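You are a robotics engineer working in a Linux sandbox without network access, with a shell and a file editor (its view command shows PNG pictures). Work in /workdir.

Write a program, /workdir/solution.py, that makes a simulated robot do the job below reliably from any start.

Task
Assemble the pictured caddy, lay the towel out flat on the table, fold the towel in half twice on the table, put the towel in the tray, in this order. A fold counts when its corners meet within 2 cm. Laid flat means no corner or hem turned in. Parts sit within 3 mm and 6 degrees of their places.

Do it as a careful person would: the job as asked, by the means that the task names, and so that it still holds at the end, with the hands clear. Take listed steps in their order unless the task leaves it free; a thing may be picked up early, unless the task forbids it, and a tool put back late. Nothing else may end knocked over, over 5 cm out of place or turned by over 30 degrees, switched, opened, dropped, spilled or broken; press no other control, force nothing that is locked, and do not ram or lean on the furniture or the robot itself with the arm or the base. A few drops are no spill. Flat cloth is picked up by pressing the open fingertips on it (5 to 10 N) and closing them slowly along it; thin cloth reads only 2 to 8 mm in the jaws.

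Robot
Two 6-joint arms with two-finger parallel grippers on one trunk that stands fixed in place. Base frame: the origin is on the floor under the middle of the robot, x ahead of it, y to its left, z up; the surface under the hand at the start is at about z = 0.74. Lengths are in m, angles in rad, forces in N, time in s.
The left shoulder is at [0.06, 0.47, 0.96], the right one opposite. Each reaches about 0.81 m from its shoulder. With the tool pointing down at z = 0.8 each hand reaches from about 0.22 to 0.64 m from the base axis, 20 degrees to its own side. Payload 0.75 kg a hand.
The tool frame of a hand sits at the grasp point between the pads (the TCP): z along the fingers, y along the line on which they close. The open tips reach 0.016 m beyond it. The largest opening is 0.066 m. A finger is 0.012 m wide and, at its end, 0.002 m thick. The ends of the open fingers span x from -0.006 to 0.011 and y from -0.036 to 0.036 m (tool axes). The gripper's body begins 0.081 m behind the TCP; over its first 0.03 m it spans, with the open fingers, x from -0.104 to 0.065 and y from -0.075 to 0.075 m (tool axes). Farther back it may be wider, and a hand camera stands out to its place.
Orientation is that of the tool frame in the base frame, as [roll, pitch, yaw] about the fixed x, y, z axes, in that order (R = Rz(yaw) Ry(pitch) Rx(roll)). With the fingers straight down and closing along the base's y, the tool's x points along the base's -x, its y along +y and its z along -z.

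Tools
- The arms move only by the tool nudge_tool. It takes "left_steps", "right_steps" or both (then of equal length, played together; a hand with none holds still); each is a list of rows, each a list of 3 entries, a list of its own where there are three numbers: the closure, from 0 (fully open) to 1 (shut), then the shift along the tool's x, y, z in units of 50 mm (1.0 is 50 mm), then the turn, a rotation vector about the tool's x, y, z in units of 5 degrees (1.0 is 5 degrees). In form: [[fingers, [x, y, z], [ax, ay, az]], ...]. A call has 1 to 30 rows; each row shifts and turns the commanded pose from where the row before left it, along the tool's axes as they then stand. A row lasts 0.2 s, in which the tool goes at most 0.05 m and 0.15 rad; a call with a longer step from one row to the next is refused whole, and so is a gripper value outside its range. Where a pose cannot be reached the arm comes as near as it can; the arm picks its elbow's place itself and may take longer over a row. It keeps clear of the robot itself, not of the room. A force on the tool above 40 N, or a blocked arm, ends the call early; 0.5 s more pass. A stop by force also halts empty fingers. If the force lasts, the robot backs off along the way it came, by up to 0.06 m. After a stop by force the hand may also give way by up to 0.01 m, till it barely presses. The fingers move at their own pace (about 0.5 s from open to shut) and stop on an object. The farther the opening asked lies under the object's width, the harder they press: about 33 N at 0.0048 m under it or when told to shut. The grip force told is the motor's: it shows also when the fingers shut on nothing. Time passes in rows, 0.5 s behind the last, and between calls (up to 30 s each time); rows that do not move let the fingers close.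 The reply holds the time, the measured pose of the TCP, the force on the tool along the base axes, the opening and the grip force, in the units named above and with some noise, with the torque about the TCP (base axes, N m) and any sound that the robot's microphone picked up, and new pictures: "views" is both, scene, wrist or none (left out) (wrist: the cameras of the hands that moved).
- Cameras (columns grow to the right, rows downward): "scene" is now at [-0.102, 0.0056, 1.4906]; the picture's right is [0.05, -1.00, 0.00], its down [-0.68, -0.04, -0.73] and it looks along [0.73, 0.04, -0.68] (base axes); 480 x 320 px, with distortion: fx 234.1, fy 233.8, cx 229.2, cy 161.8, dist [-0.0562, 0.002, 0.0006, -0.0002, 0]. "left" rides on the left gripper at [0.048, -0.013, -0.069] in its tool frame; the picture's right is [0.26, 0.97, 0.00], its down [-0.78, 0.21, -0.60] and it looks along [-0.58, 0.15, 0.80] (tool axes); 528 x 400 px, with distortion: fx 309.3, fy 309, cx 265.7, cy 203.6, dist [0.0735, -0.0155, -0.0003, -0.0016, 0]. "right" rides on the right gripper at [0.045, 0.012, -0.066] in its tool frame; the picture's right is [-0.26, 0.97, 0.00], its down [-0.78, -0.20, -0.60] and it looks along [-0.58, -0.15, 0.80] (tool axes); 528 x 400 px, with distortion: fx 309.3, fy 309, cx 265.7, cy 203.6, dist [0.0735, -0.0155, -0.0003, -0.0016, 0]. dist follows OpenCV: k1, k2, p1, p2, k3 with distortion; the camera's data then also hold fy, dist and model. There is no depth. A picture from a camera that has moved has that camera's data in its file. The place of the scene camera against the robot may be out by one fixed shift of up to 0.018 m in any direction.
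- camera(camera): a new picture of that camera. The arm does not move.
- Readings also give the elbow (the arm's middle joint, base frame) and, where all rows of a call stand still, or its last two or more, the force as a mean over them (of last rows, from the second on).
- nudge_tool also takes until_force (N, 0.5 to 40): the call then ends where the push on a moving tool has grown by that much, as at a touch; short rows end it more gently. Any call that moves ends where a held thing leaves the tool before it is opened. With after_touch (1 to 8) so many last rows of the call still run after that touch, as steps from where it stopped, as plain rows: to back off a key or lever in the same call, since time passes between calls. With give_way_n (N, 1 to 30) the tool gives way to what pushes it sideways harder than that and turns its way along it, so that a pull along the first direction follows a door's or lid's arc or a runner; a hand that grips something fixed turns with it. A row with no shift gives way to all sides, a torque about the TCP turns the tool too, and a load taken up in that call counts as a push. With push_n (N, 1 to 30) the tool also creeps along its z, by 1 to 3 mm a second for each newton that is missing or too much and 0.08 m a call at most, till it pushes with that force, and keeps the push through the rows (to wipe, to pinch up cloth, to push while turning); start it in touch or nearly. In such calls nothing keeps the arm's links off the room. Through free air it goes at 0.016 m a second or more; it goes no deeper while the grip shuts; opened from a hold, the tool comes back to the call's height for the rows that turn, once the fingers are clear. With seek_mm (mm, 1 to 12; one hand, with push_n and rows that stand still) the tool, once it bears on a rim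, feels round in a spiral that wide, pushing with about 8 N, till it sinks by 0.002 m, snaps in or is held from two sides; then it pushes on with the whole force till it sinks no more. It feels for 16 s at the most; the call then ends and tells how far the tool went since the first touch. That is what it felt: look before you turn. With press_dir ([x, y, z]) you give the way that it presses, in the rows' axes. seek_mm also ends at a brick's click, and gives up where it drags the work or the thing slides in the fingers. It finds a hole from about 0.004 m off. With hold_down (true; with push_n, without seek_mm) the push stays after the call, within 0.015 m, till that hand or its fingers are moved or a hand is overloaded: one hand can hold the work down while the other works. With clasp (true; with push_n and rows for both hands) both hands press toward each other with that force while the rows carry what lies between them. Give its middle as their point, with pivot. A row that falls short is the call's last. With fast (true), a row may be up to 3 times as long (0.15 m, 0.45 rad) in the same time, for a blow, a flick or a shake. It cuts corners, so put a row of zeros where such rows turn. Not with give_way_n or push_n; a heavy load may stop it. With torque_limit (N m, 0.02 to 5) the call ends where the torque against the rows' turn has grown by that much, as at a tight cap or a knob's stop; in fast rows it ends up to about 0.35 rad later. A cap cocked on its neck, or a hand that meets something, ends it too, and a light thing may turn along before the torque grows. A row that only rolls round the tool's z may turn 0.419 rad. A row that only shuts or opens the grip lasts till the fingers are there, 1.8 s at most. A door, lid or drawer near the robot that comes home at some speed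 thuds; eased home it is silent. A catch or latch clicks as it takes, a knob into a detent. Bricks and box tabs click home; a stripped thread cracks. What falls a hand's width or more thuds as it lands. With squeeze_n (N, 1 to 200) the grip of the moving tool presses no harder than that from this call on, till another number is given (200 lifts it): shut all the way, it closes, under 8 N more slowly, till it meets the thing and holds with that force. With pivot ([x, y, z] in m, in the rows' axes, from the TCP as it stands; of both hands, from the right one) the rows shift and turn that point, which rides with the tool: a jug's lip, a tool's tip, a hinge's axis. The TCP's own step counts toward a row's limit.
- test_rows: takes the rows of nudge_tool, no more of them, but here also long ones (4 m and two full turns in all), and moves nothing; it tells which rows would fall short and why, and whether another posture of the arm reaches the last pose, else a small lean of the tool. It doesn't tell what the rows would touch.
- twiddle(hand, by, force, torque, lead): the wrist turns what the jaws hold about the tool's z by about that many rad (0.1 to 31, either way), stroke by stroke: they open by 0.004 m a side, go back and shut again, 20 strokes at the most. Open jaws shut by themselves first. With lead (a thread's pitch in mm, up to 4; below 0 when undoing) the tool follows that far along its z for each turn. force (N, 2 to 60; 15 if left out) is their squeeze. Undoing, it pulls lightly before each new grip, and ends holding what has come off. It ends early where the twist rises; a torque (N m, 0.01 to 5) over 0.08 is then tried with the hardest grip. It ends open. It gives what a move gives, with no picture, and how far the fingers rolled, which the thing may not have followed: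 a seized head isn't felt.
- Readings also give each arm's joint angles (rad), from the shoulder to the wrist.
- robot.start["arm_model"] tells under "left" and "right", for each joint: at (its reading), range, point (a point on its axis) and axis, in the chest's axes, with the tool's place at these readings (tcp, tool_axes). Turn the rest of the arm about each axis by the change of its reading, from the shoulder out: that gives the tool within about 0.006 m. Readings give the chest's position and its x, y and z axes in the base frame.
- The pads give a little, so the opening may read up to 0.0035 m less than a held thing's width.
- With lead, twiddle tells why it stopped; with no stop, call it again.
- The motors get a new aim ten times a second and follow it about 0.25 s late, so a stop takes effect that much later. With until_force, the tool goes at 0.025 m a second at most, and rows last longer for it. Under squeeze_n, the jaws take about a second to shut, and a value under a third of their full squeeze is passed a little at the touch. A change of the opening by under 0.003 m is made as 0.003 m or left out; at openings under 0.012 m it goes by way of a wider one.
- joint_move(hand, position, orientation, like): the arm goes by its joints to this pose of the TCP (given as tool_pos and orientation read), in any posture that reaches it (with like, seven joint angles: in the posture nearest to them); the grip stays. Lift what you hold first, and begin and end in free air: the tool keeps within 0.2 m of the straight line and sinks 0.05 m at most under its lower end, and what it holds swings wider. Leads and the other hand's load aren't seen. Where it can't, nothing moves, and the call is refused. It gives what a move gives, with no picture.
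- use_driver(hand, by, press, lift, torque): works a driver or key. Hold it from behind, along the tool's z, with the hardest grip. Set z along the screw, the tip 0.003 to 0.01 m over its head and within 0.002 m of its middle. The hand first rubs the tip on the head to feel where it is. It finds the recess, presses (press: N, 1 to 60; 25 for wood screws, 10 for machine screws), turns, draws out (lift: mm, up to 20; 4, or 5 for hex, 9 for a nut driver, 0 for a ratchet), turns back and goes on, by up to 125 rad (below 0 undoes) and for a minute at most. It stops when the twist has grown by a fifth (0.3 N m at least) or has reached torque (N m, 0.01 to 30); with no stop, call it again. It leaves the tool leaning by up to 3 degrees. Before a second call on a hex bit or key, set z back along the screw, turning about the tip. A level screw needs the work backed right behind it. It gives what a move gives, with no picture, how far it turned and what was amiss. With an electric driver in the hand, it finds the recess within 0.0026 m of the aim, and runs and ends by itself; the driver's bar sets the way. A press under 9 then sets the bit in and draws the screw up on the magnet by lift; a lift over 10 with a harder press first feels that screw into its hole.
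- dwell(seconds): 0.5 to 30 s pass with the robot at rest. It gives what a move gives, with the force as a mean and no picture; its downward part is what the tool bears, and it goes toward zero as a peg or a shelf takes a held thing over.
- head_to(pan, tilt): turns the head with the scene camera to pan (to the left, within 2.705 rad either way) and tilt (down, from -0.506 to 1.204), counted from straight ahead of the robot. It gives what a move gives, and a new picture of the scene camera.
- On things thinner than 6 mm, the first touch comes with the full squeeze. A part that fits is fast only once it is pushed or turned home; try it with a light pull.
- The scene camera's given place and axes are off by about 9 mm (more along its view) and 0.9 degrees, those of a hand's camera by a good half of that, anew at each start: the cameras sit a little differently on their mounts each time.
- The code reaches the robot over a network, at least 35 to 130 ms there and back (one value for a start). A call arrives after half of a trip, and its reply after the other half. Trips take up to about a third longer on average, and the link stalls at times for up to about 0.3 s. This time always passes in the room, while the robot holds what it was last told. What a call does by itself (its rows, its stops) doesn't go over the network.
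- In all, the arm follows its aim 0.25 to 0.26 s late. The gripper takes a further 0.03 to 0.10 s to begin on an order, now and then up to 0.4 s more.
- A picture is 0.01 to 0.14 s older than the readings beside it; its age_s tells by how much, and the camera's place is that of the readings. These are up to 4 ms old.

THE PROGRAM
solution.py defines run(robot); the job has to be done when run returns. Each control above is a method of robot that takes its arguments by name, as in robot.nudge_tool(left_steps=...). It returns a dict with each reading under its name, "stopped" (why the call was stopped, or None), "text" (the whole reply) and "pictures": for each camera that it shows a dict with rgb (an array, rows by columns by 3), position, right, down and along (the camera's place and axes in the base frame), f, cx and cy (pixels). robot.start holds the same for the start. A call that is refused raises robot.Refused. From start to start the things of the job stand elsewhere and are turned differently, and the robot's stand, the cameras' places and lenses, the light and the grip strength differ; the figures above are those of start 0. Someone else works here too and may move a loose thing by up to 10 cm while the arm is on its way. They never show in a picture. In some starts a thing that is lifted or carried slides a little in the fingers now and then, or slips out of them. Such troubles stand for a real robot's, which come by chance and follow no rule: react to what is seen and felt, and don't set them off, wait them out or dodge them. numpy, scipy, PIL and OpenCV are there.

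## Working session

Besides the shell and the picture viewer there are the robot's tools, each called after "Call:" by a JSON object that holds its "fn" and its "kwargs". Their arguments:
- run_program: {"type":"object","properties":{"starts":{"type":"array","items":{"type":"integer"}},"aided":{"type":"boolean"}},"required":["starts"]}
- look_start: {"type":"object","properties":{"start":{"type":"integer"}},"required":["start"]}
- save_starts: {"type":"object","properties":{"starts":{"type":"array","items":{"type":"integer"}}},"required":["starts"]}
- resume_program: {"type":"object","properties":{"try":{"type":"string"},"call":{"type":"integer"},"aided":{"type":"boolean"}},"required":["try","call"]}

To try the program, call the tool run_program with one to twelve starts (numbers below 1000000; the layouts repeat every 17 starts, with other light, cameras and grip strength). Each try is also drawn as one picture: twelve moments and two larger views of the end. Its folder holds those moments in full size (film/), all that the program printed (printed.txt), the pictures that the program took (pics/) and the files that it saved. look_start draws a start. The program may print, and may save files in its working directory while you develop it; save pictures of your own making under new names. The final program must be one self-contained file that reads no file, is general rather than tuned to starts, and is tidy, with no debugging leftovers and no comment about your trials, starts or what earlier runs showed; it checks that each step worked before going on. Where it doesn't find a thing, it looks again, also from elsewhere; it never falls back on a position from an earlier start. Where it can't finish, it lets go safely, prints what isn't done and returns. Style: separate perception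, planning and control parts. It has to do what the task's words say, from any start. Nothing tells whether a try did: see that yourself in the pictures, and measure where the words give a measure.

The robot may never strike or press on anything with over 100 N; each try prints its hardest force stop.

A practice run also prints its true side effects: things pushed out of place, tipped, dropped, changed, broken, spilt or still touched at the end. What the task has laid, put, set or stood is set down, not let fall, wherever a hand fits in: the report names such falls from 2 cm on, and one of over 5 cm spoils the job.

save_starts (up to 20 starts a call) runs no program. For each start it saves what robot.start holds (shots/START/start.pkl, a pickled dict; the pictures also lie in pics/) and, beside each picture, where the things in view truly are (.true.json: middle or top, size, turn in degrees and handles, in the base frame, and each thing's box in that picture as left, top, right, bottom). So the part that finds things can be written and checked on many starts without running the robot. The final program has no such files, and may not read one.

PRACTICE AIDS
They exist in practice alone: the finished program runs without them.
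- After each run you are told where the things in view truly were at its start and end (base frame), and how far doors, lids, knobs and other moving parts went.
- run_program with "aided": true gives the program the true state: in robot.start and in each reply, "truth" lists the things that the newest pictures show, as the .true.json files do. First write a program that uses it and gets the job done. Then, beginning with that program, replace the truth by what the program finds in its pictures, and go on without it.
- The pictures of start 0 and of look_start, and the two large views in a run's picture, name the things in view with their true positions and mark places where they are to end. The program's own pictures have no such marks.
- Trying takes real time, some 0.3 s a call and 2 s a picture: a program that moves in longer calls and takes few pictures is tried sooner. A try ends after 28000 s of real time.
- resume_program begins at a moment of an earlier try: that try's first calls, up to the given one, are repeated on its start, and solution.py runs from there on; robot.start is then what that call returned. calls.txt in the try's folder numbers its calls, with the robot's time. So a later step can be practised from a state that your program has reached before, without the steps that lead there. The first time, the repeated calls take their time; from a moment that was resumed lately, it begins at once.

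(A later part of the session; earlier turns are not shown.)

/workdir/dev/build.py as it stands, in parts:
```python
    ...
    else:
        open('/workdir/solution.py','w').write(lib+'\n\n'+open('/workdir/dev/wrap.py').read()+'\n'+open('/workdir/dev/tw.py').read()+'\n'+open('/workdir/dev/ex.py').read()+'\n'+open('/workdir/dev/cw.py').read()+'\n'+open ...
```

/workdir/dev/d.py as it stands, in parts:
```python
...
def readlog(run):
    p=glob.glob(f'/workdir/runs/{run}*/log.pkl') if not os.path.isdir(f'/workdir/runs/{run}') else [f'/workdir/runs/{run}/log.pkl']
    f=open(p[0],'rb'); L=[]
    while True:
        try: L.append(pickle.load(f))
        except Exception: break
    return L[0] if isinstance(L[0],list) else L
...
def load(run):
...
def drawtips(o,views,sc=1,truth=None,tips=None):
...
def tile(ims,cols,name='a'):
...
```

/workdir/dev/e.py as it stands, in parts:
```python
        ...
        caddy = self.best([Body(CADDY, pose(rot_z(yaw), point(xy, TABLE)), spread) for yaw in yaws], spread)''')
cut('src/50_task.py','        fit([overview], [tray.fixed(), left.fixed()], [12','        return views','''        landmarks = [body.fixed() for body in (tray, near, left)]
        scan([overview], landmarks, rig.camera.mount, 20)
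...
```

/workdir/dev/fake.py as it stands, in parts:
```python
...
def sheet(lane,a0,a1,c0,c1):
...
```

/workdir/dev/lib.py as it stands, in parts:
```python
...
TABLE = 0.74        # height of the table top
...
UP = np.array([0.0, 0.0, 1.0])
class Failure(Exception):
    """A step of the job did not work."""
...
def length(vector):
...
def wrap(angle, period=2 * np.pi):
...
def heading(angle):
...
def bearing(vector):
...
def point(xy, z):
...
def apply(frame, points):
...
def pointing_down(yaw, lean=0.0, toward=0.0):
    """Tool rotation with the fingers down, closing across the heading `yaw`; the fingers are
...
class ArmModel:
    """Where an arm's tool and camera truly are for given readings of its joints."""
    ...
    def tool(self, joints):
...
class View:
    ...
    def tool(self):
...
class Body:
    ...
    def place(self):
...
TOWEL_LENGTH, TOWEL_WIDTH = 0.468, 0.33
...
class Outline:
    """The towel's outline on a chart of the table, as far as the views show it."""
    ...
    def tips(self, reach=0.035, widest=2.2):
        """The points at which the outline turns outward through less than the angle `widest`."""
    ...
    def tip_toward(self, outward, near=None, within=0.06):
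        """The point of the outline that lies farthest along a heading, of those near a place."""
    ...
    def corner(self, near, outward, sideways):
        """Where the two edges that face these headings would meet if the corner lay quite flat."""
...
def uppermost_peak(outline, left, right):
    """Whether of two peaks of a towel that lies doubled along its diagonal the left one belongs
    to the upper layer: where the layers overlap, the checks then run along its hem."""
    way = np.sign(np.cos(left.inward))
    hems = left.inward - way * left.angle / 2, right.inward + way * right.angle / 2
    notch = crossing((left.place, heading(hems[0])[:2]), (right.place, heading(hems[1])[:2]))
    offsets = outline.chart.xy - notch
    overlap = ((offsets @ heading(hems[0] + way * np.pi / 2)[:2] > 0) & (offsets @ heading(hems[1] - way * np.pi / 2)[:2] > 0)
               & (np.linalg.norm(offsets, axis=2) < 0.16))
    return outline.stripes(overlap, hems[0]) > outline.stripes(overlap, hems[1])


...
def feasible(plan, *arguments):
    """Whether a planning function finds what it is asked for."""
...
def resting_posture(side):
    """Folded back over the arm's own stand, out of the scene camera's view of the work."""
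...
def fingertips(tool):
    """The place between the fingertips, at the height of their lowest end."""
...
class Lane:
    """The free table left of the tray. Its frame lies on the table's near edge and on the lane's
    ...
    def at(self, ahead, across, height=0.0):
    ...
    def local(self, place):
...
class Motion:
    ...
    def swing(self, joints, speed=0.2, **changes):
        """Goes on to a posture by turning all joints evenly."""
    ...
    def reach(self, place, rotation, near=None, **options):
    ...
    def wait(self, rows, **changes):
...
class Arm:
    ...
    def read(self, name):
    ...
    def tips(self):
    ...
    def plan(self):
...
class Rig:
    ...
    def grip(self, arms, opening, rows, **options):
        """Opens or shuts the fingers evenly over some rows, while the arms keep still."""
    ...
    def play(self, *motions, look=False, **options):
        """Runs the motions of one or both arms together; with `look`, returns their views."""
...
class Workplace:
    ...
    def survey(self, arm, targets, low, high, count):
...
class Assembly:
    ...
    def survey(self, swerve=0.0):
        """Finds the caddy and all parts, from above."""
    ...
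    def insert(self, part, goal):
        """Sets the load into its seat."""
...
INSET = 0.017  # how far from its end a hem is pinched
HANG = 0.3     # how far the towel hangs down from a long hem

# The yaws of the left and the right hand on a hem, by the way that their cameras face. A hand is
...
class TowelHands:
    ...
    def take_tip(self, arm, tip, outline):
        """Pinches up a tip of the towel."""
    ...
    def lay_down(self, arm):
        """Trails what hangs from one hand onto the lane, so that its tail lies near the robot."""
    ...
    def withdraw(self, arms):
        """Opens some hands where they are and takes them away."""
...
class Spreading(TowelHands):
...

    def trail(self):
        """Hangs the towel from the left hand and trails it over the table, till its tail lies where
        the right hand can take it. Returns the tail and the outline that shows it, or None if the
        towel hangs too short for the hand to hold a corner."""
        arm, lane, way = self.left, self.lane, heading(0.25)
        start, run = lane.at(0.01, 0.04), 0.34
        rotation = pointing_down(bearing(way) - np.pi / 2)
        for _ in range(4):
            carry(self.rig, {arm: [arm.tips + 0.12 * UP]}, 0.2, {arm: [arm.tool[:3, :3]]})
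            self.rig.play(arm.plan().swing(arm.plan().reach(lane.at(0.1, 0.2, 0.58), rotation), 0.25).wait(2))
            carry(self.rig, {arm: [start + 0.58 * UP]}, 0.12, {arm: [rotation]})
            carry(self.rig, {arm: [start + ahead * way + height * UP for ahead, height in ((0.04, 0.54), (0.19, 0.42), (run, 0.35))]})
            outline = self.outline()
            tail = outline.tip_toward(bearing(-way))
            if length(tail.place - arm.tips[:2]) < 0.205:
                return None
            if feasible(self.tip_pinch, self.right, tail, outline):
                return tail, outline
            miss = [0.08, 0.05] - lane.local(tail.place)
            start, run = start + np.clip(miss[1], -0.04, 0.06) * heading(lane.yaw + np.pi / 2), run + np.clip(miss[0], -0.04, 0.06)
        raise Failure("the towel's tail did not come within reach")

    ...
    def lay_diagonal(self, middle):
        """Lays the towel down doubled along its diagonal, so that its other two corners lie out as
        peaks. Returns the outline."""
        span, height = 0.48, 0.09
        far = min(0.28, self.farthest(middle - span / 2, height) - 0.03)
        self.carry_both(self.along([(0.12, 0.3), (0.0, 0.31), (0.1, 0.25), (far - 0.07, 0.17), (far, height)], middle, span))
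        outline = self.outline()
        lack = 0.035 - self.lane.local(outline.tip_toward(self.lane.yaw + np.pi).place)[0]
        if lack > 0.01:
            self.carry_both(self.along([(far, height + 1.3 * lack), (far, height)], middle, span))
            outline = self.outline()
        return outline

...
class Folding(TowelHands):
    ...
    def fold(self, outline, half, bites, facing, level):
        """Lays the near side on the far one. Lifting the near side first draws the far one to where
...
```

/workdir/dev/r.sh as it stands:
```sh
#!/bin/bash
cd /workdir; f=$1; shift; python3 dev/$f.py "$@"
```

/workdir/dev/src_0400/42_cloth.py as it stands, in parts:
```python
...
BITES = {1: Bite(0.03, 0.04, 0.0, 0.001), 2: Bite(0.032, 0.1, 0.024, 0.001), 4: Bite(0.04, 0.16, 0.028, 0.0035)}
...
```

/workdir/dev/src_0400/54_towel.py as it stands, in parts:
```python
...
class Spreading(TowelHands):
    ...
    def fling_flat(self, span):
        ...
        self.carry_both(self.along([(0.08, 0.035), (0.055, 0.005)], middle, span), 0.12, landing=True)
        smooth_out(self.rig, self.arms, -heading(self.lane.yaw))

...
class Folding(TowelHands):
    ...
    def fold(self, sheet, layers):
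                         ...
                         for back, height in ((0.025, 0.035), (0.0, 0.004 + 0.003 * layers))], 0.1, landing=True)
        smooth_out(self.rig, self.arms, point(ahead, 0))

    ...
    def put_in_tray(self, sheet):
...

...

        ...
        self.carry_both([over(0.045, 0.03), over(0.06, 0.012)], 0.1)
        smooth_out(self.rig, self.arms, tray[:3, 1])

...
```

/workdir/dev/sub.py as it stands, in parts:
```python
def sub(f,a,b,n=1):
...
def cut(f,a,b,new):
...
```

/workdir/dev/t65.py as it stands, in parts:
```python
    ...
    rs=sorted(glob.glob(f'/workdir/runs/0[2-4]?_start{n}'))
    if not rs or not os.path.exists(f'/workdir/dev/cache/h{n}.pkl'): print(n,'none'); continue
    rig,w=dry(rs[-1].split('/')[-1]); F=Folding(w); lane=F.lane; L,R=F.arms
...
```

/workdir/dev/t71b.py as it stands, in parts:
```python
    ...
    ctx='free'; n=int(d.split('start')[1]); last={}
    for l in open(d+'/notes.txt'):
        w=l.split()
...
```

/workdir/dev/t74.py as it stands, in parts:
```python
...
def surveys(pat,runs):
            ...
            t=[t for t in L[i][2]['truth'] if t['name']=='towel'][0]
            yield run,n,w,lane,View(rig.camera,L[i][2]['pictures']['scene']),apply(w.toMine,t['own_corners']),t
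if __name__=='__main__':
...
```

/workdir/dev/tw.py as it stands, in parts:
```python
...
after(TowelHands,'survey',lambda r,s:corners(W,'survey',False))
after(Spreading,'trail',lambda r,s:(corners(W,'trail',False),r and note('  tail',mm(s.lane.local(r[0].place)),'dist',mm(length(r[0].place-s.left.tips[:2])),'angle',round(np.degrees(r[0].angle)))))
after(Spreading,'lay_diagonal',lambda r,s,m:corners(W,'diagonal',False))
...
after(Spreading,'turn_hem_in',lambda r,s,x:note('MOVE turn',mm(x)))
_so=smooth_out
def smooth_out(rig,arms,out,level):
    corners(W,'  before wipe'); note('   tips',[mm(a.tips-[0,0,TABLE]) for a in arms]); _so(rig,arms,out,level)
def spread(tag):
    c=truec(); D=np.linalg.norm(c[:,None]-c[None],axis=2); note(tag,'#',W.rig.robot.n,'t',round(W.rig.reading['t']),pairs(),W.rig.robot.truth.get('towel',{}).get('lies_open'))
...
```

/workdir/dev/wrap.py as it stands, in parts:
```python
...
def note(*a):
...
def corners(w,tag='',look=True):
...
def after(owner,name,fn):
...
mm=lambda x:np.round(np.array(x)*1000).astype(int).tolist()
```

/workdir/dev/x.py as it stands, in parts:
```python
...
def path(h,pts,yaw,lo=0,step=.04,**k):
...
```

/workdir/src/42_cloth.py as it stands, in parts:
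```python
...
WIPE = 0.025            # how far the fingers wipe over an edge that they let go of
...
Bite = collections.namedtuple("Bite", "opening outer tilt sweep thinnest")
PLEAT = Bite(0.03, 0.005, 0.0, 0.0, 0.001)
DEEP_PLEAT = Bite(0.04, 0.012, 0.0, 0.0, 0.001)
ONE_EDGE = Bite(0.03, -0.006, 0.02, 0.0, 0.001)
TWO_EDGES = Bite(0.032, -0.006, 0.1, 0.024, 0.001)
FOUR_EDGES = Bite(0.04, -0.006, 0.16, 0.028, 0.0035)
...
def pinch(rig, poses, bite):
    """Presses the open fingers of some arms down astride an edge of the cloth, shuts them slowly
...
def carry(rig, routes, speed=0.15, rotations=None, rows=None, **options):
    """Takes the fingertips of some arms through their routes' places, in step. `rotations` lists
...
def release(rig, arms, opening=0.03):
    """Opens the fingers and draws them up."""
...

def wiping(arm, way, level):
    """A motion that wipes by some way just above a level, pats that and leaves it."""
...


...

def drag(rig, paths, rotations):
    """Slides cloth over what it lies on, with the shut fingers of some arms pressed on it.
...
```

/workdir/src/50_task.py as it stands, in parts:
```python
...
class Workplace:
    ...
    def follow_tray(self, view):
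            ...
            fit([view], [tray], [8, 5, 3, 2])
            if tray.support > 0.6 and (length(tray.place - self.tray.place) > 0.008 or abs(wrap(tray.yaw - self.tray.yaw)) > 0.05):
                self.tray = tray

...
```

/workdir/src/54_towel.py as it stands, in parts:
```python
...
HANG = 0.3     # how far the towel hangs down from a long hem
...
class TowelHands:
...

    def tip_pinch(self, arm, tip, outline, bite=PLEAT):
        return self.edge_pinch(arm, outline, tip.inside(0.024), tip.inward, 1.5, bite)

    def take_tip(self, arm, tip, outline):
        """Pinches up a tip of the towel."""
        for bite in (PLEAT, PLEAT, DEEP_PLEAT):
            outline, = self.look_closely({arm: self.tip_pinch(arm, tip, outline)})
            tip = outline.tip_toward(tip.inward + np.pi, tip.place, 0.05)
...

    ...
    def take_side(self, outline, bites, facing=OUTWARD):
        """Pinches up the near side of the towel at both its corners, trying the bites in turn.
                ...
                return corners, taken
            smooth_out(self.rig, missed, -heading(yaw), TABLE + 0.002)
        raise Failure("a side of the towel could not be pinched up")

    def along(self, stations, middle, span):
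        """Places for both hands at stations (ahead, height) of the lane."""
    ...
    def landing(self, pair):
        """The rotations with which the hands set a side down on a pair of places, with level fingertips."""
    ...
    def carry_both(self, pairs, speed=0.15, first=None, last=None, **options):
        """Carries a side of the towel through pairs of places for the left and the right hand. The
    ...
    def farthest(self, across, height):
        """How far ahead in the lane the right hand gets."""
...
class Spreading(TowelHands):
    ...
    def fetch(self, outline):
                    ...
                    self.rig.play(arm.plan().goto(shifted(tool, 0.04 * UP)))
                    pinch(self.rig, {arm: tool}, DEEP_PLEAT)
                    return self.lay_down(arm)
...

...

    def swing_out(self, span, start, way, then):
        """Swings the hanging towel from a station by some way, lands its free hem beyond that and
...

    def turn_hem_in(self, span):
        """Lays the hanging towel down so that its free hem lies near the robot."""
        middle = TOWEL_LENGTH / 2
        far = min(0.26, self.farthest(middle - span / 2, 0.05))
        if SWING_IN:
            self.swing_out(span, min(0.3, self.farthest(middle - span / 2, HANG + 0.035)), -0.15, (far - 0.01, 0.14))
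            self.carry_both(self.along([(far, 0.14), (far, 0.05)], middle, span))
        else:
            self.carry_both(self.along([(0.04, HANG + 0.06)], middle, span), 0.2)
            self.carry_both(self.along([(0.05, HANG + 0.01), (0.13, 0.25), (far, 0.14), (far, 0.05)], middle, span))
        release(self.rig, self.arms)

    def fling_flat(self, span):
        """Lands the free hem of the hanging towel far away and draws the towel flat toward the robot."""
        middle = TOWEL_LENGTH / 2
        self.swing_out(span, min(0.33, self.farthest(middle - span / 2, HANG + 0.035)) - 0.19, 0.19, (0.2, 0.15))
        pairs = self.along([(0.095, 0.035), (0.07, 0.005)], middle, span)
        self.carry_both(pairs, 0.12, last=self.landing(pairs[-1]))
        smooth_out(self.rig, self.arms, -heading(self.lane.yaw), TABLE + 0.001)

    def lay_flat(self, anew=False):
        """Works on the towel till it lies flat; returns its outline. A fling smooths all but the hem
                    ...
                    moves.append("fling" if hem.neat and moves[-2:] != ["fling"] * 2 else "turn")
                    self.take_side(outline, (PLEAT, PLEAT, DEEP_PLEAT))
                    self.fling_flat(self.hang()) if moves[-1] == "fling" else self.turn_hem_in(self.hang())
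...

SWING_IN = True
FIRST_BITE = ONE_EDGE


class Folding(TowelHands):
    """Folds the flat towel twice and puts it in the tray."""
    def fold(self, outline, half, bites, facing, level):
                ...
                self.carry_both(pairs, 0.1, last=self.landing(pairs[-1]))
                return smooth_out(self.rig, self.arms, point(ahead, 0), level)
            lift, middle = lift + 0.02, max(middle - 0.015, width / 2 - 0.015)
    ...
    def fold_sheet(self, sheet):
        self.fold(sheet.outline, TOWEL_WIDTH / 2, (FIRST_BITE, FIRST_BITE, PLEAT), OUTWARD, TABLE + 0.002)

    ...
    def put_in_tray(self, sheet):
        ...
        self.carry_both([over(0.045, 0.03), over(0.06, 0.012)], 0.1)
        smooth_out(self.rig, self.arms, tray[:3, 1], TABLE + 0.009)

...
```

```bash
cd /workdir; python3 dev/build.py; cat > dev/t75.py <<'E'
# t75.py RUN... : all "diagonal" outlines with peaks
from d import *
import re
ims=[]
for run in sys.argv[1:]:
  for d in sorted(glob.glob(f'/workdir/runs/{run}*')):
    name=os.path.basename(d); calls=[int(m) for m in re.findall(r'^diagonal # (\d+)',open(d+'/notes.txt').read(),re.M)]
    if not calls: continue
    rig,V,T=load(name); w=rig.w; lane=Lane(w.near_edge,w.left_edge,w.tray)
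    for c in calls:
        v=[v for v in V['scene'] if v.call<=c][-1]; o=Outline([v],lane.chart,w)
        tr=apply(w.toMine,v.truth['towel']['own_corners'])
        im=drawtips(o,[v],1,tr[:,:2],o.tips(.07,2.2))[100:,:330]
        im=np.ascontiguousarray(im); cv2.putText(im,f'{name} #{c}',(2,11),0,.4,(0,255,255)); ims.append(im)
tile(ims,5)
E
dev/r.sh t75 050_start14 050_start18 050_start12 050_start13 050_start16 050_start17
```

```text
(no output)
```

View /workdir/view/a.png

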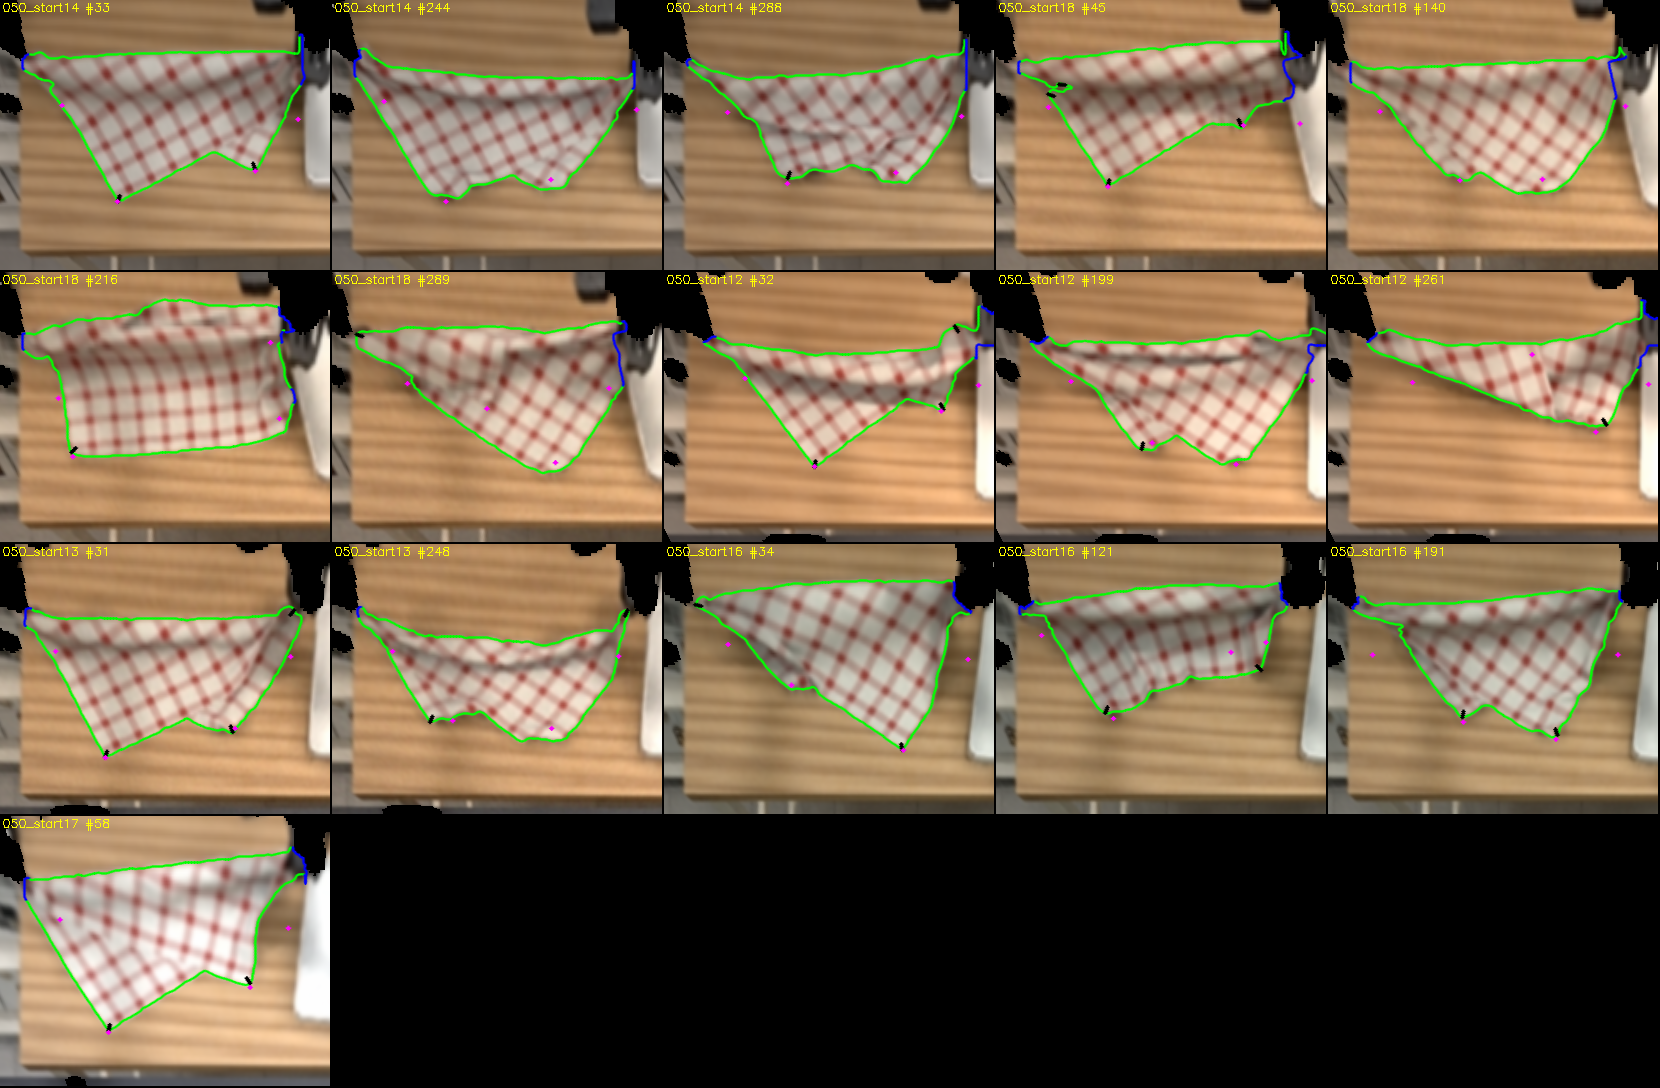

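```bash
cd /workdir; cp -r src dev/src_0510; cat dev/sub.py; cat > /tmp/e1.py <<'E'
import sys; sys.path.insert(0,'/workdir/dev')
from sub import *
f='42_cloth.py'
cut(f,'PLEAT = Bite(0.03, 0.005','TWO_EDGES =','''SMALL_BITE = Bite(0.03, -0.006, 0.08, 0.0, 0.001)
WIDE_BITE = Bite(0.038, -0.006, 0.06, 0.0, 0.001)
PLEAT = Bite(0.04, 0.012, 0.0, 0.0, 0.001)
''')
cut(f,'def wiping(','def drag(','''def wiping(arm, way):
    """A motion that wipes by some way just above what the fingers stand on, and leaves it."""
    end, rotation = arm.tips + way + 0.002 * UP, arm.tool[:3, :3]
    return arm.plan().carry(end, 3, rotation).wait(2).carry(end + 0.05 * UP, 2, rotation)


def smooth_out(rig, arms, outward):
    """Lets go of an edge so that the fingers lay down what has stood up between them."""
    rig.grip(arms, 0.014, 1)
    motions = [next((wiping(arm, way * outward) for way in (WIPE, 0.018, 0.01) if feasible(wiping, arm, way * outward)),
                    arm.plan().carry(arm.tips + 0.05 * UP, 2, arm.tool[:3, :3])) for arm in arms]
    with contextlib.suppress(Stopped):
        rig.play(*motions)


''')
f='50_task.py'
sub(f,'> 0.008 or abs(wrap(tray.yaw - self.tray.yaw)) > 0.05','> 0.02 or abs(wrap(tray.yaw - self.tray.yaw)) > 0.08')
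f='54_towel.py'
sub(f,'def tip_pinch(self, arm, tip, outline, bite=PLEAT):','def tip_pinch(self, arm, tip, outline, bite=SMALL_BITE):')
sub(f,'for bite in (PLEAT, PLEAT, DEEP_PLEAT):\n            outline, =','for bite in BITES:\n            outline, =')
sub(f,'pinch(self.rig, {arm: tool}, DEEP_PLEAT)','pinch(self.rig, {arm: tool}, PLEAT)')
sub(f,'''            smooth_out(self.rig, missed, -heading(yaw), TABLE + 0.002)
''','''            smooth_out(self.rig, missed, -heading(yaw)) if any(arm.holds for arm in missed) else release(self.rig, missed)
''')
sub(f,'self.take_side(outline, (PLEAT, PLEAT, DEEP_PLEAT))','self.take_side(outline, BITES)')
sub(f,'smooth_out(self.rig, self.arms, -heading(self.lane.yaw), TABLE + 0.001)','smooth_out(self.rig, self.arms, -heading(self.lane.yaw))')
sub(f,'smooth_out(self.rig, self.arms, point(ahead, 0), level)','smooth_out(self.rig, self.arms, point(ahead, 0))')
sub(f,'smooth_out(self.rig, self.arms, tray[:3, 1], TABLE + 0.009)','smooth_out(self.rig, self.arms, tray[:3, 1])')
sub(f,'(FIRST_BITE, FIRST_BITE, PLEAT)','BITES')
sub(f,'''SWING_IN = True
FIRST_BITE = ONE_EDGE


''','')
cut(f,'    def swing_out(','    def lay_flat(','''    def turn_hem_in(self, span):
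        """Lays the hanging towel down so that its free hem lies near the robot."""
        middle = TOWEL_LENGTH / 2
        far = min(0.26, self.farthest(middle - span / 2, 0.05))
        self.carry_both(self.along([(0.04, HANG + 0.06)], middle, span), 0.2)
        self.carry_both(self.along([(0.05, HANG + 0.01), (0.13, 0.25), (far, 0.14), (far, 0.05)], middle, span))
        release(self.rig, self.arms)

    def fling_flat(self, span):
        """Swings the hanging towel out, lands its free hem far away and draws it flat toward the robot."""
        middle, height = TOWEL_LENGTH / 2, HANG + 0.035
        end = min(0.33, self.farthest(middle - span / 2, height))
        stations = [(end - 0.19, height), (end, height), (end, height - 0.01), (end - 0.04, height - 0.07), (0.2, 0.15)]
        self.carry_both(self.along(stations[:1], middle, span), 0.12)
        self.carry_both(self.along(stations, middle, span), rows=(4, 2, 1, 1, 3), fast=True)
        pairs = self.along([(0.095, 0.035), (0.07, 0.005)], middle, span)
        self.carry_both(pairs, 0.12, last=self.landing(pairs[-1]))
        smooth_out(self.rig, self.arms, -heading(self.lane.yaw))

''')
E
python3 /tmp/e1.py; grep -n "def fling_flat" -A18 dev/src_0400/54_towel.py; grep -n "def turn_hem_in" -A10 dev/src_0400/54_towel.py;  grep -n "def lay_diagonal" -A40 dev/src_0400/54_towel.py; grep -n "def fold(" -A32 dev/src_0400/54_towel.py
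```

```text
def sub(f,a,b,n=1):
    f='/workdir/'+f; s=open(f).read(); assert s.count(a)>=1,(f,a); open(f,'w').write(s.replace(a,b) if n==0 else s.replace(a,b,n))
def cut(f,a,b,new):
    "replaces from the start of a up to (not including) b; b=None: to the end"
    f='/workdir/'+f; s=open(f).read(); i=s.index(a); j=len(s) if b is None else s.index(b,i+1); open(f,'w').write(s[:i]+new+s[j:])
249:    def fling_flat(self, span):
250-        """Swings the hanging towel out, lands its free hem far away and draws it flat toward the robot."""
251-        middle, height = TOWEL_LENGTH / 2, HANG + 0.035
252-        far = min(0.33, self.farthest(middle - span / 2, height))
253-        self.carry_both(self.along([(0.11, 0.16), (far - 0.19, height)], middle, span), 0.2)
254-        self.carry_both(self.along([(far - 0.19, height), (far, height), (far, height - 0.01), (far - 0.04, 0.27), (0.19, 0.15)],
255-                                   middle, span), rows=(4, 2, 1, 1, 3), fast=True)
256-        self.carry_both(self.along([(0.08, 0.035), (0.055, 0.005)], middle, span), 0.12, landing=True)
257-        smooth_out(self.rig, self.arms, -heading(self.lane.yaw))
258-
259-    def lay_flat(self, anew=False):
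260-        """Works on the towel till it lies flat; returns its sheet. A fling smooths all but the hem
261-        that is held, so a faulty near hem is first turned away from the robot."""
262-        moves = []
263-        for _ in range(ROUNDS):
264-            try:
265-                outline = self.survey()
266-                if lies_as(sheet := Sheet(outline), TOWEL_LENGTH, TOWEL_WIDTH):
267-                    return sheet
239:    def turn_hem_in(self, span):
240-        """Lays the towel, held by a long hem, so that its free hem lies near the robot."""
241-        middle = TOWEL_LENGTH / 2
242-        far = min(0.26, self.farthest(middle - span / 2, 0.05))
243-        above = self.along([(0.12, HANG + 0.06)], middle, span)[0]
244-        self.carry_both([[point(arm.tips + 0.3 * (place - arm.tips), TABLE + 0.17) for arm, place in zip(self.arms, above)],
245-                         above] + self.along([(0.04, HANG + 0.06)], middle, span), 0.2)
246-        self.carry_both(self.along([(0.05, HANG + 0.01), (0.13, 0.25), (far, 0.14), (far, 0.05)], middle, span))
247-        release(self.rig, self.arms)
248-
249-    def fling_flat(self, span):
195:    def lay_diagonal(self, middle):
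196-        """Lays the towel down doubled along its diagonal, so that its other two corners lie out as
197-        peaks. Returns the outline."""
198-        span, height = 0.49, 0.09
199-        far = min(0.28, self.farthest(middle - span / 2, height) - 0.03)
200-        self.carry_both(self.along([(0.12, 0.3), (0.0, 0.31), (0.1, 0.25), (far - 0.07, 0.17), (far, height)], middle, span))
201-        outline = self.outline()
202-        lack = 0.035 - self.lane.local(outline.tip_toward(self.lane.yaw + np.pi).place)[0]
203-        if lack > 0.01:
204-            self.carry_both(self.along([(far, height + 1.3 * lack), (far, height)], middle, span))
205-            outline = self.outline()
206-        return outline
207-
208-    def upper_peak(self, outline):
209-        """Of the peaks of the doubled towel, the one that no cloth lies on."""
210-        hands = self.lane.local((self.left.tips + self.right.tips) / 2)
211-        peaks = [tip for tip in outline.tips(0.07, 2.2) if np.cos(tip.inward - self.lane.yaw) > 0.4
212-                 and self.lane.local(tip.place)[0] < hands[0] - 0.07 and abs(self.lane.local(tip.place)[1] - hands[1]) < 0.21]
213-        peaks = sorted(sorted(peaks, key=lambda tip: tip.place[0])[:2], key=lambda tip: -tip.place[1])
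214-        if not peaks:
215-            raise Failure("the towel did not open along its diagonal")
216-        return peaks[0 if len(peaks) == 1 or uppermost_peak(outline, *peaks) else 1]
217-
218-    def take_long_hem(self):
219-        """From the diagonal to a long hem: the hand that is nearer to the upper peak lets go and
220-        takes that. Returns how far the hands may then part."""
221-        self.facing = OUTWARD
222-        self.carry_both([[self.lane.at(0.2, 0.33, 0.4), self.lane.at(0.06, -0.02, 0.26)]], 0.2)
223-        middle = np.clip(0.25 - self.lane.frame[1, 3], 0.15, 0.2)
224-        for shift in (0.0, 0.04):
225-            outline = self.lay_diagonal(middle - shift)
226-            hem = Hem(outline, self.lane.yaw)
227-            if hem.length > 0.42 and self.lane.local(hem.corners.mean(0))[0] < 0.13:
228-                return 0.43
229-            peak = self.upper_peak(outline)
230-            arm, other = sorted(self.arms, key=lambda arm: length(arm.tips[:2] - peak.place))
231-            if self.can_take(arm, peak, outline):
232-                ahead, across = self.lane.local(arm.tips)
233-                carry(self.rig, {arm: [self.lane.at(ahead - 0.04, np.clip(across, 0.0, 0.41), 0.03)]})
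234-                release(self.rig, [arm])
235-                self.take_tip(arm, peak, outline)
314:    def fold(self, sheet, layers):
315-        """Lays the near side on the far one."""
316-        half = (TOWEL_WIDTH if layers == 1 else TOWEL_LENGTH) / 2
317-        corners = self.take_side(sheet.outline, sheet.corners[:2], layers, OUTWARD if layers == 1 else RIGHTWARD)
318-        tips = np.array([arm.tips[:2] for arm in self.arms])
319-        insets = (tips - corners) @ heading(sheet.yaw + np.pi / 2)[:2]
320-        middle, span = self.lane.local(tips.mean(0))[1], self.span - 0.002
321-        far = self.draw_in(half, middle, span)
322-        views = [self.rig.look()]
323-        self.carry_both(self.along([(far - 0.12, 0.075)], middle, span), 0.12)
324-        guesses = np.array(self.along([(far, 0)], middle, sheet.sides[2])[0])[:, :2]
325-        goals = Outline(views + [self.rig.look()], self.lane.chart, self.place).far_corners(guesses, self.lane.yaw)
326-        across = unit(goals[0] - goals[1])
327-        ahead = np.array([across[1], -across[0]])
328-        goals += np.outer(insets, across) - (IN_FINGERS + 0.004) * ahead
329-        self.carry_both([[point(goal - back * ahead, TABLE + height) for goal in goals]
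330-                         for back, height in ((0.025, 0.035), (0.0, 0.004 + 0.003 * layers))], 0.1, landing=True)
331-        smooth_out(self.rig, self.arms, point(ahead, 0))
332-
333-    def turn_round(self, sheet, spots, goal, rotations):
334-        """Turns the towel on the table clockwise by a quarter turn, with the hands pressed on two
335-        spots of it (counted from its middle). The right hand goes straight to its goal."""
336-        start = point(sheet.corners.mean(0), TABLE) + rot_z(sheet.yaw) @ point(spots[1], 0)
337-        shares = np.linspace(0, 1, 25)
338-        rights = [start + share * (goal - start) + 0.004 * UP for share in shares]
339-        yaws = sheet.yaw + shares * (self.lane.yaw - np.pi / 2 - sheet.yaw)
340-        levers = [rot_z(yaw) @ point(np.subtract(*spots), 0) for yaw in yaws]
341-        drag(self.rig, {self.left: np.add(rights, levers), self.right: rights}, dict(zip(self.arms, rotations)))
342-
343-    def turn_strip(self, sheet):
344-        """Turns the once folded towel lengthwise. The left hand presses as near to its end as it
345-        can follow, and the towel ends as far left as the right hand can fold it."""
346-        border = next((across for across in np.arange(0.12, 0.01, -0.01) if self.farthest(across + INSET, 0.007) > 0.255), 0.01)Traceback (most recent call last):
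  File "/tmp/e1.py", line 4, in <module>
    cut(f,'PLEAT = Bite(0.03, 0.005','TWO_EDGES =','''SMALL_BITE = Bite(0.03, -0.006, 0.08, 0.0, 0.001)
    ~~~^^^^^^^^^^^^^^^^^^^^^^^^^^^^^^^^^^^^^^^^^^^^^^^^^^^^^^^^^^^^^^^^^^^^^^^^^^^^^^^^^^^^^^^^^^^^^^^^
    WIDE_BITE = Bite(0.038, -0.006, 0.06, 0.0, 0.001)
    ^^^^^^^^^^^^^^^^^^^^^^^^^^^^^^^^^^^^^^^^^^^^^^^^^
    PLEAT = Bite(0.04, 0.012, 0.0, 0.0, 0.001)
    ^^^^^^^^^^^^^^^^^^^^^^^^^^^^^^^^^^^^^^^^^^
    ''')
    ^^^^
  File "/workdir/dev/sub.py", line 5, in cut
    f='/workdir/'+f; s=open(f).read(); i=s.index(a); j=len(s) if b is None else s.index(b,i+1); open(f,'w').write(s[:i]+new+s[j:])
                       ~~~~^^^
FileNotFoundError: [Errno 2] No such file or directory: '/workdir/42_cloth.py'
```

```bash
cd /workdir; sed -i "s#^f='#f='src/#" /tmp/e1.py; python3 /tmp/e1.py; for d in runs/050_start* runs/048_start*; do grep -h "pinch #.* l \|tail " $d/notes.txt | grep -B1 "tail " | grep -v '^--' | sed -e 's/.* c [0-9] /   c /' | cut -c1-70 | paste - - ; done | sort -t't' -k4 | awk '{print}' | head -70
```

```text
   c [-1, -1, 36] []	  tail [315, 111] dist 35 angle 101
   c [-1, -14, -7] []	  tail [68, 142] dist 271 angle 71
   c [-1, -15, 5] [[-8, 46, -4]]	  tail [124, 55] dist 234 angle 89
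   c [-1, -4, 1] []	  tail [119, -10] dist 265 angle 87
   c [-1, 3, -7] []	  tail [95, 27] dist 263 angle 60
   c [-1, 5, -18] []	  tail [24, 63] dist 323 angle 104
   c [-10, -28, 9] []	  tail [182, -49] dist 233 angle 81
   c [-10, 15, -9] []	  tail [92, 44] dist 267 angle 162
   c [-11, -5, -12] []	  tail [114, 25] dist 248 angle 99
   c [-11, 3, 6] []	  tail [73, 20] dist 293 angle 96
   c [-13, 4, -15] []	  tail [91, 78] dist 251 angle 78
   c [-14, -17, 1] []	  tail [69, -4] dist 299 angle 96
   c [-15, -11, 1] []	  tail [54, 102] dist 283 angle 71
   c [-18, -38, 19] []	  tail [129, 96] dist 210 angle 102
   c [-18, 33, -6] [[39, 3, 9]]	  tail [121, 20] dist 250 angle 103
   c [-19, 0, 7] []	  tail [81, 29] dist 274 angle 86
   c [-2, -3, 0] []	  tail [126, 16] dist 238 angle 83
   c [-2, -3, 20] []	  tail [56, 92] dist 296 angle 97
   c [-2, -9, -14] []	  tail [95, -36] dist 294 angle 79
   c [-2, 21, -9] []	  tail [68, 20] dist 290 angle 42
   c [-2, 3, 0] []	  tail [113, 70] dist 242 angle 109
   c [-21, 12, -1] []	  tail [127, 103] dist 217 angle 151
   c [-23, -53, -8] []	  tail [86, 94] dist 262 angle 153
   c [-24, -8, -8] []	  tail [63, 135] dist 274 angle 99
   c [-3, -22, 9] []	  tail [94, 5] dist 273 angle 73
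   c [-35, -20, -4] []	  tail [134, 104] dist 207 angle 118
   c [-35, 31, 2] []	  tail [145, 12] dist 227 angle 132
   c [-35, 9, 8] []	  tail [100, 99] dist 242 angle 134
   c [-4, -3, -13] []	  tail [54, 8] dist 313 angle 85
   c [-4, 16, -10] []	  tail [83, 25] dist 276 angle 104
   c [-43, -34, -7] []	  tail [158, 72] dist 197 angle 111
   c [-45, -5, -1] []	  tail [79, 106] dist 273 angle 127
   c [-48, 81, -10] []	  tail [139, 7] dist 233 angle 82
   c [-6, 78, 9] []	  tail [391, 141] dist 49 angle 52
   c [-60, -16, 11] []	  tail [90, 65] dist 258 angle 81
   c [-61, 30, -21] []	  tail [94, 126] dist 253 angle 92
   c [-74, -10, 0] []	  tail [118, 26] dist 252 angle 143
   c [0, -3, 4] []	  tail [53, 92] dist 295 angle 88
   c [0, 0, -1] []	  tail [83, 86] dist 269 angle 87
   c [0, 0, -1] []	  tail [83, 8] dist 287 angle 109
   c [0, 0, 5] []	  tail [64, 126] dist 283 angle 100
   c [1, -10, 17] []	  tail [118, 152] dist 222 angle 102
   c [1, -2, 4] []	  tail [107, -16] dist 278 angle 85
   c [10, -13, -17] []	  tail [65, 44] dist 284 angle 90
   c [11, 4, 2] []	  tail [52, 41] dist 300 angle 96
   c [14, -38, 6] []	  tail [145, 84] dist 207 angle 112
   c [14, -7, -2] []	  tail [51, 82] dist 293 angle 61
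   c [15, -11, 5] []	  tail [96, 28] dist 268 angle 94
   c [16, 8, -9] []	  tail [59, 48] dist 291 angle 48
   c [19, 8, 11] []	  tail [78, 41] dist 275 angle 76
   c [2, -24, -6] []	  tail [80, 40] dist 274 angle 91
   c [2, 13, -12] []	  tail [86, 0] dist 281 angle 101
   c [27, 13, -2] []	  tail [109, 63] dist 238 angle 80
   c [27, 50, -16] []	  tail [131, 83] dist 212 angle 99
   c [3, -3, -1] []	  tail [112, 8] dist 255 angle 100
   c [3, -3, 1] [[-3, 47, -6]]	  tail [25, 98] dist 315 angle 44
   c [3, -3, 3] [[20, -56, -9]]	  tail [219, 78] dist 136 angle 105
   c [3, -5, 2] []	  tail [85, 35] dist 278 angle 113
   c [32, 20, -12] [[-1, 49, -12]]	  tail [111, 87] dist 241 angle 102
   c [5, -2, 4] [[24, 5, -4]]	  tail [73, -31] dist 315 angle 56
   c [5, -4, -11] []	  tail [23, 69] dist 317 angle 100
   c [5, -4, -3] []	  tail [62, 61] dist 283 angle 98
   c [5, 2, -10] []	  tail [30, 47] dist 318 angle 93
   c [5, 2, -10] []	  tail [55, 38] dist 296 angle 100
   c [50, -107, 48] []	  tail [404, 83] dist 65 angle 87
   c [6, -7, -1] []	  tail [35, 25] dist 319 angle 83
   c [8, 1, -8] []	  tail [51, 37] dist 301 angle 69
   c [92, -20, -14] []	  tail [58, 88] dist 290 angle 62
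```

```bash
cd /workdir; cat > /tmp/e2.py <<'E'
import sys; sys.path.insert(0,'/workdir/dev')
from sub import *
f='src/54_towel.py'
sub(f,'''HANG = 0.3     # how far the towel hangs down from a long hem
''','''HANG = 0.305   # how far the towel hangs down from a long hem
BITES = (SMALL_BITE, WIDE_BITE, WIDE_BITE, PLEAT)  # for one layer, in the order in which they are tried
''')
cut(f,'    def trail(self):','    def lay_diagonal(','''    def trail(self, start, run):
        """Hangs the towel from the left hand and trails it over the table from a place. Returns its
        tail and the outline that shows it."""
        arm, way = self.left, heading(0.25)
        rotation = pointing_down(bearing(way) - np.pi / 2)
        carry(self.rig, {arm: [arm.tips + 0.12 * UP]}, 0.2, {arm: [arm.tool[:3, :3]]})
        self.rig.play(arm.plan().swing(arm.plan().reach(self.lane.at(0.1, 0.2, 0.58), rotation), 0.25).wait(2))
        carry(self.rig, {arm: [start + 0.58 * UP]}, 0.12, {arm: [rotation]})
        carry(self.rig, {arm: [start + ahead * way + height * UP for ahead, height in ((0.04, 0.54), (0.19, 0.42), (run, 0.35))]})
        outline = self.outline()
        return outline.tip_toward(bearing(-way)), outline

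    def take_tail(self):
        """Takes the tail of the towel with the right hand, unless it hangs too short for the left
        hand to hold a corner. Tells whether it did."""
        across, run = 0.05, 0.34
        for _ in range(4):
            tail, outline = self.trail(self.lane.at(0.01, across), run)
            if length(tail.place - self.left.tips[:2]) < 0.22:
                return False
            with contextlib.suppress(Failure):
                self.take_tip(self.right, tail, outline)
                return True
            if self.right.tips[2] < TABLE + 0.2:
                self.withdraw([self.right])
            miss = np.clip([0.07, 0.06] - self.lane.local(tail.place), -0.04, 0.06)
            run, across = run + miss[0], across + miss[1]
        raise Failure("the towel's tail did not come within reach")

    def take_diagonal(self, tip, outline):
        """Takes one corner with the left hand and the opposite one with the right. The lowest
        point of a hanging towel is always a corner."""
        for _ in range(3):
            self.take_tip(self.left, tip, outline)
            if self.take_tail():
                return
            self.lay_down(self.left)
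            outline = self.survey()
            tip = outline.tip_toward(self.lane.yaw + np.pi)
        raise Failure("no corner of the towel was caught")

''')
sub(f,'span, height = 0.48, 0.09','span, height = 0.485, 0.09')
sub(f,'''        peaks = [tip for tip in outline.tips(0.07, 2.2) if np.cos(tip.inward - self.lane.yaw) > 0.4
''','''        sharp = outline.tips(0.07, 2.2)
        blunt = [tip for tip in outline.tips(0.14, 2.3) if all(length(tip.place - other.place) > 0.07 for other in sharp)]
        peaks = [tip for tip in sharp + blunt if np.cos(tip.inward - self.lane.yaw) > 0.4
''')
sub(f,'''        self.carry_both(self.along(stations[:1], middle, span), 0.12)
''','''        self.carry_both(self.along(stations[:1], middle, span), 0.12)
''')
sub(f,'self.fold(sheet.outline, TOWEL_WIDTH / 2, BITES,','self.fold(sheet.outline, TOWEL_WIDTH / 2, BITES[:-1],')
f='dev/tw.py'
cut(f,'_so=smooth_out','def spread','''_so=smooth_out
def smooth_out(rig,arms,out):
    corners(W,'  before wipe'); note('   tips',[mm(a.tips-[0,0,TABLE]) for a in arms]); _so(rig,arms,out)
''')
sub(f,"after(Spreading,'trail',lambda r,s:","after(Spreading,'trail',lambda r,s,*a:")
E
python3 /tmp/e2.py; python3 dev/build.py; sed -i 's/o.tips(.07,2.2))/o.tips(.07,2.2)+[t for t in o.tips(.14,2.3) if all(length(t.place-u.place)>.07 for u in o.tips(.07,2.2))])/' dev/t75.py; dev/r.sh t75 050_start14 050_start18 050_start12 050_start13; python3 -c "
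import sys; sys.path.insert(0,'dev')
from lib import *
for s in ('left','right'):
    m=ArmModel(s); print(fingertips(m.tool(resting_posture(s))))"
```

```text
[0.20939098 0.54216407 1.14730181]
[ 0.19692942 -0.56367845  1.14730181]
```

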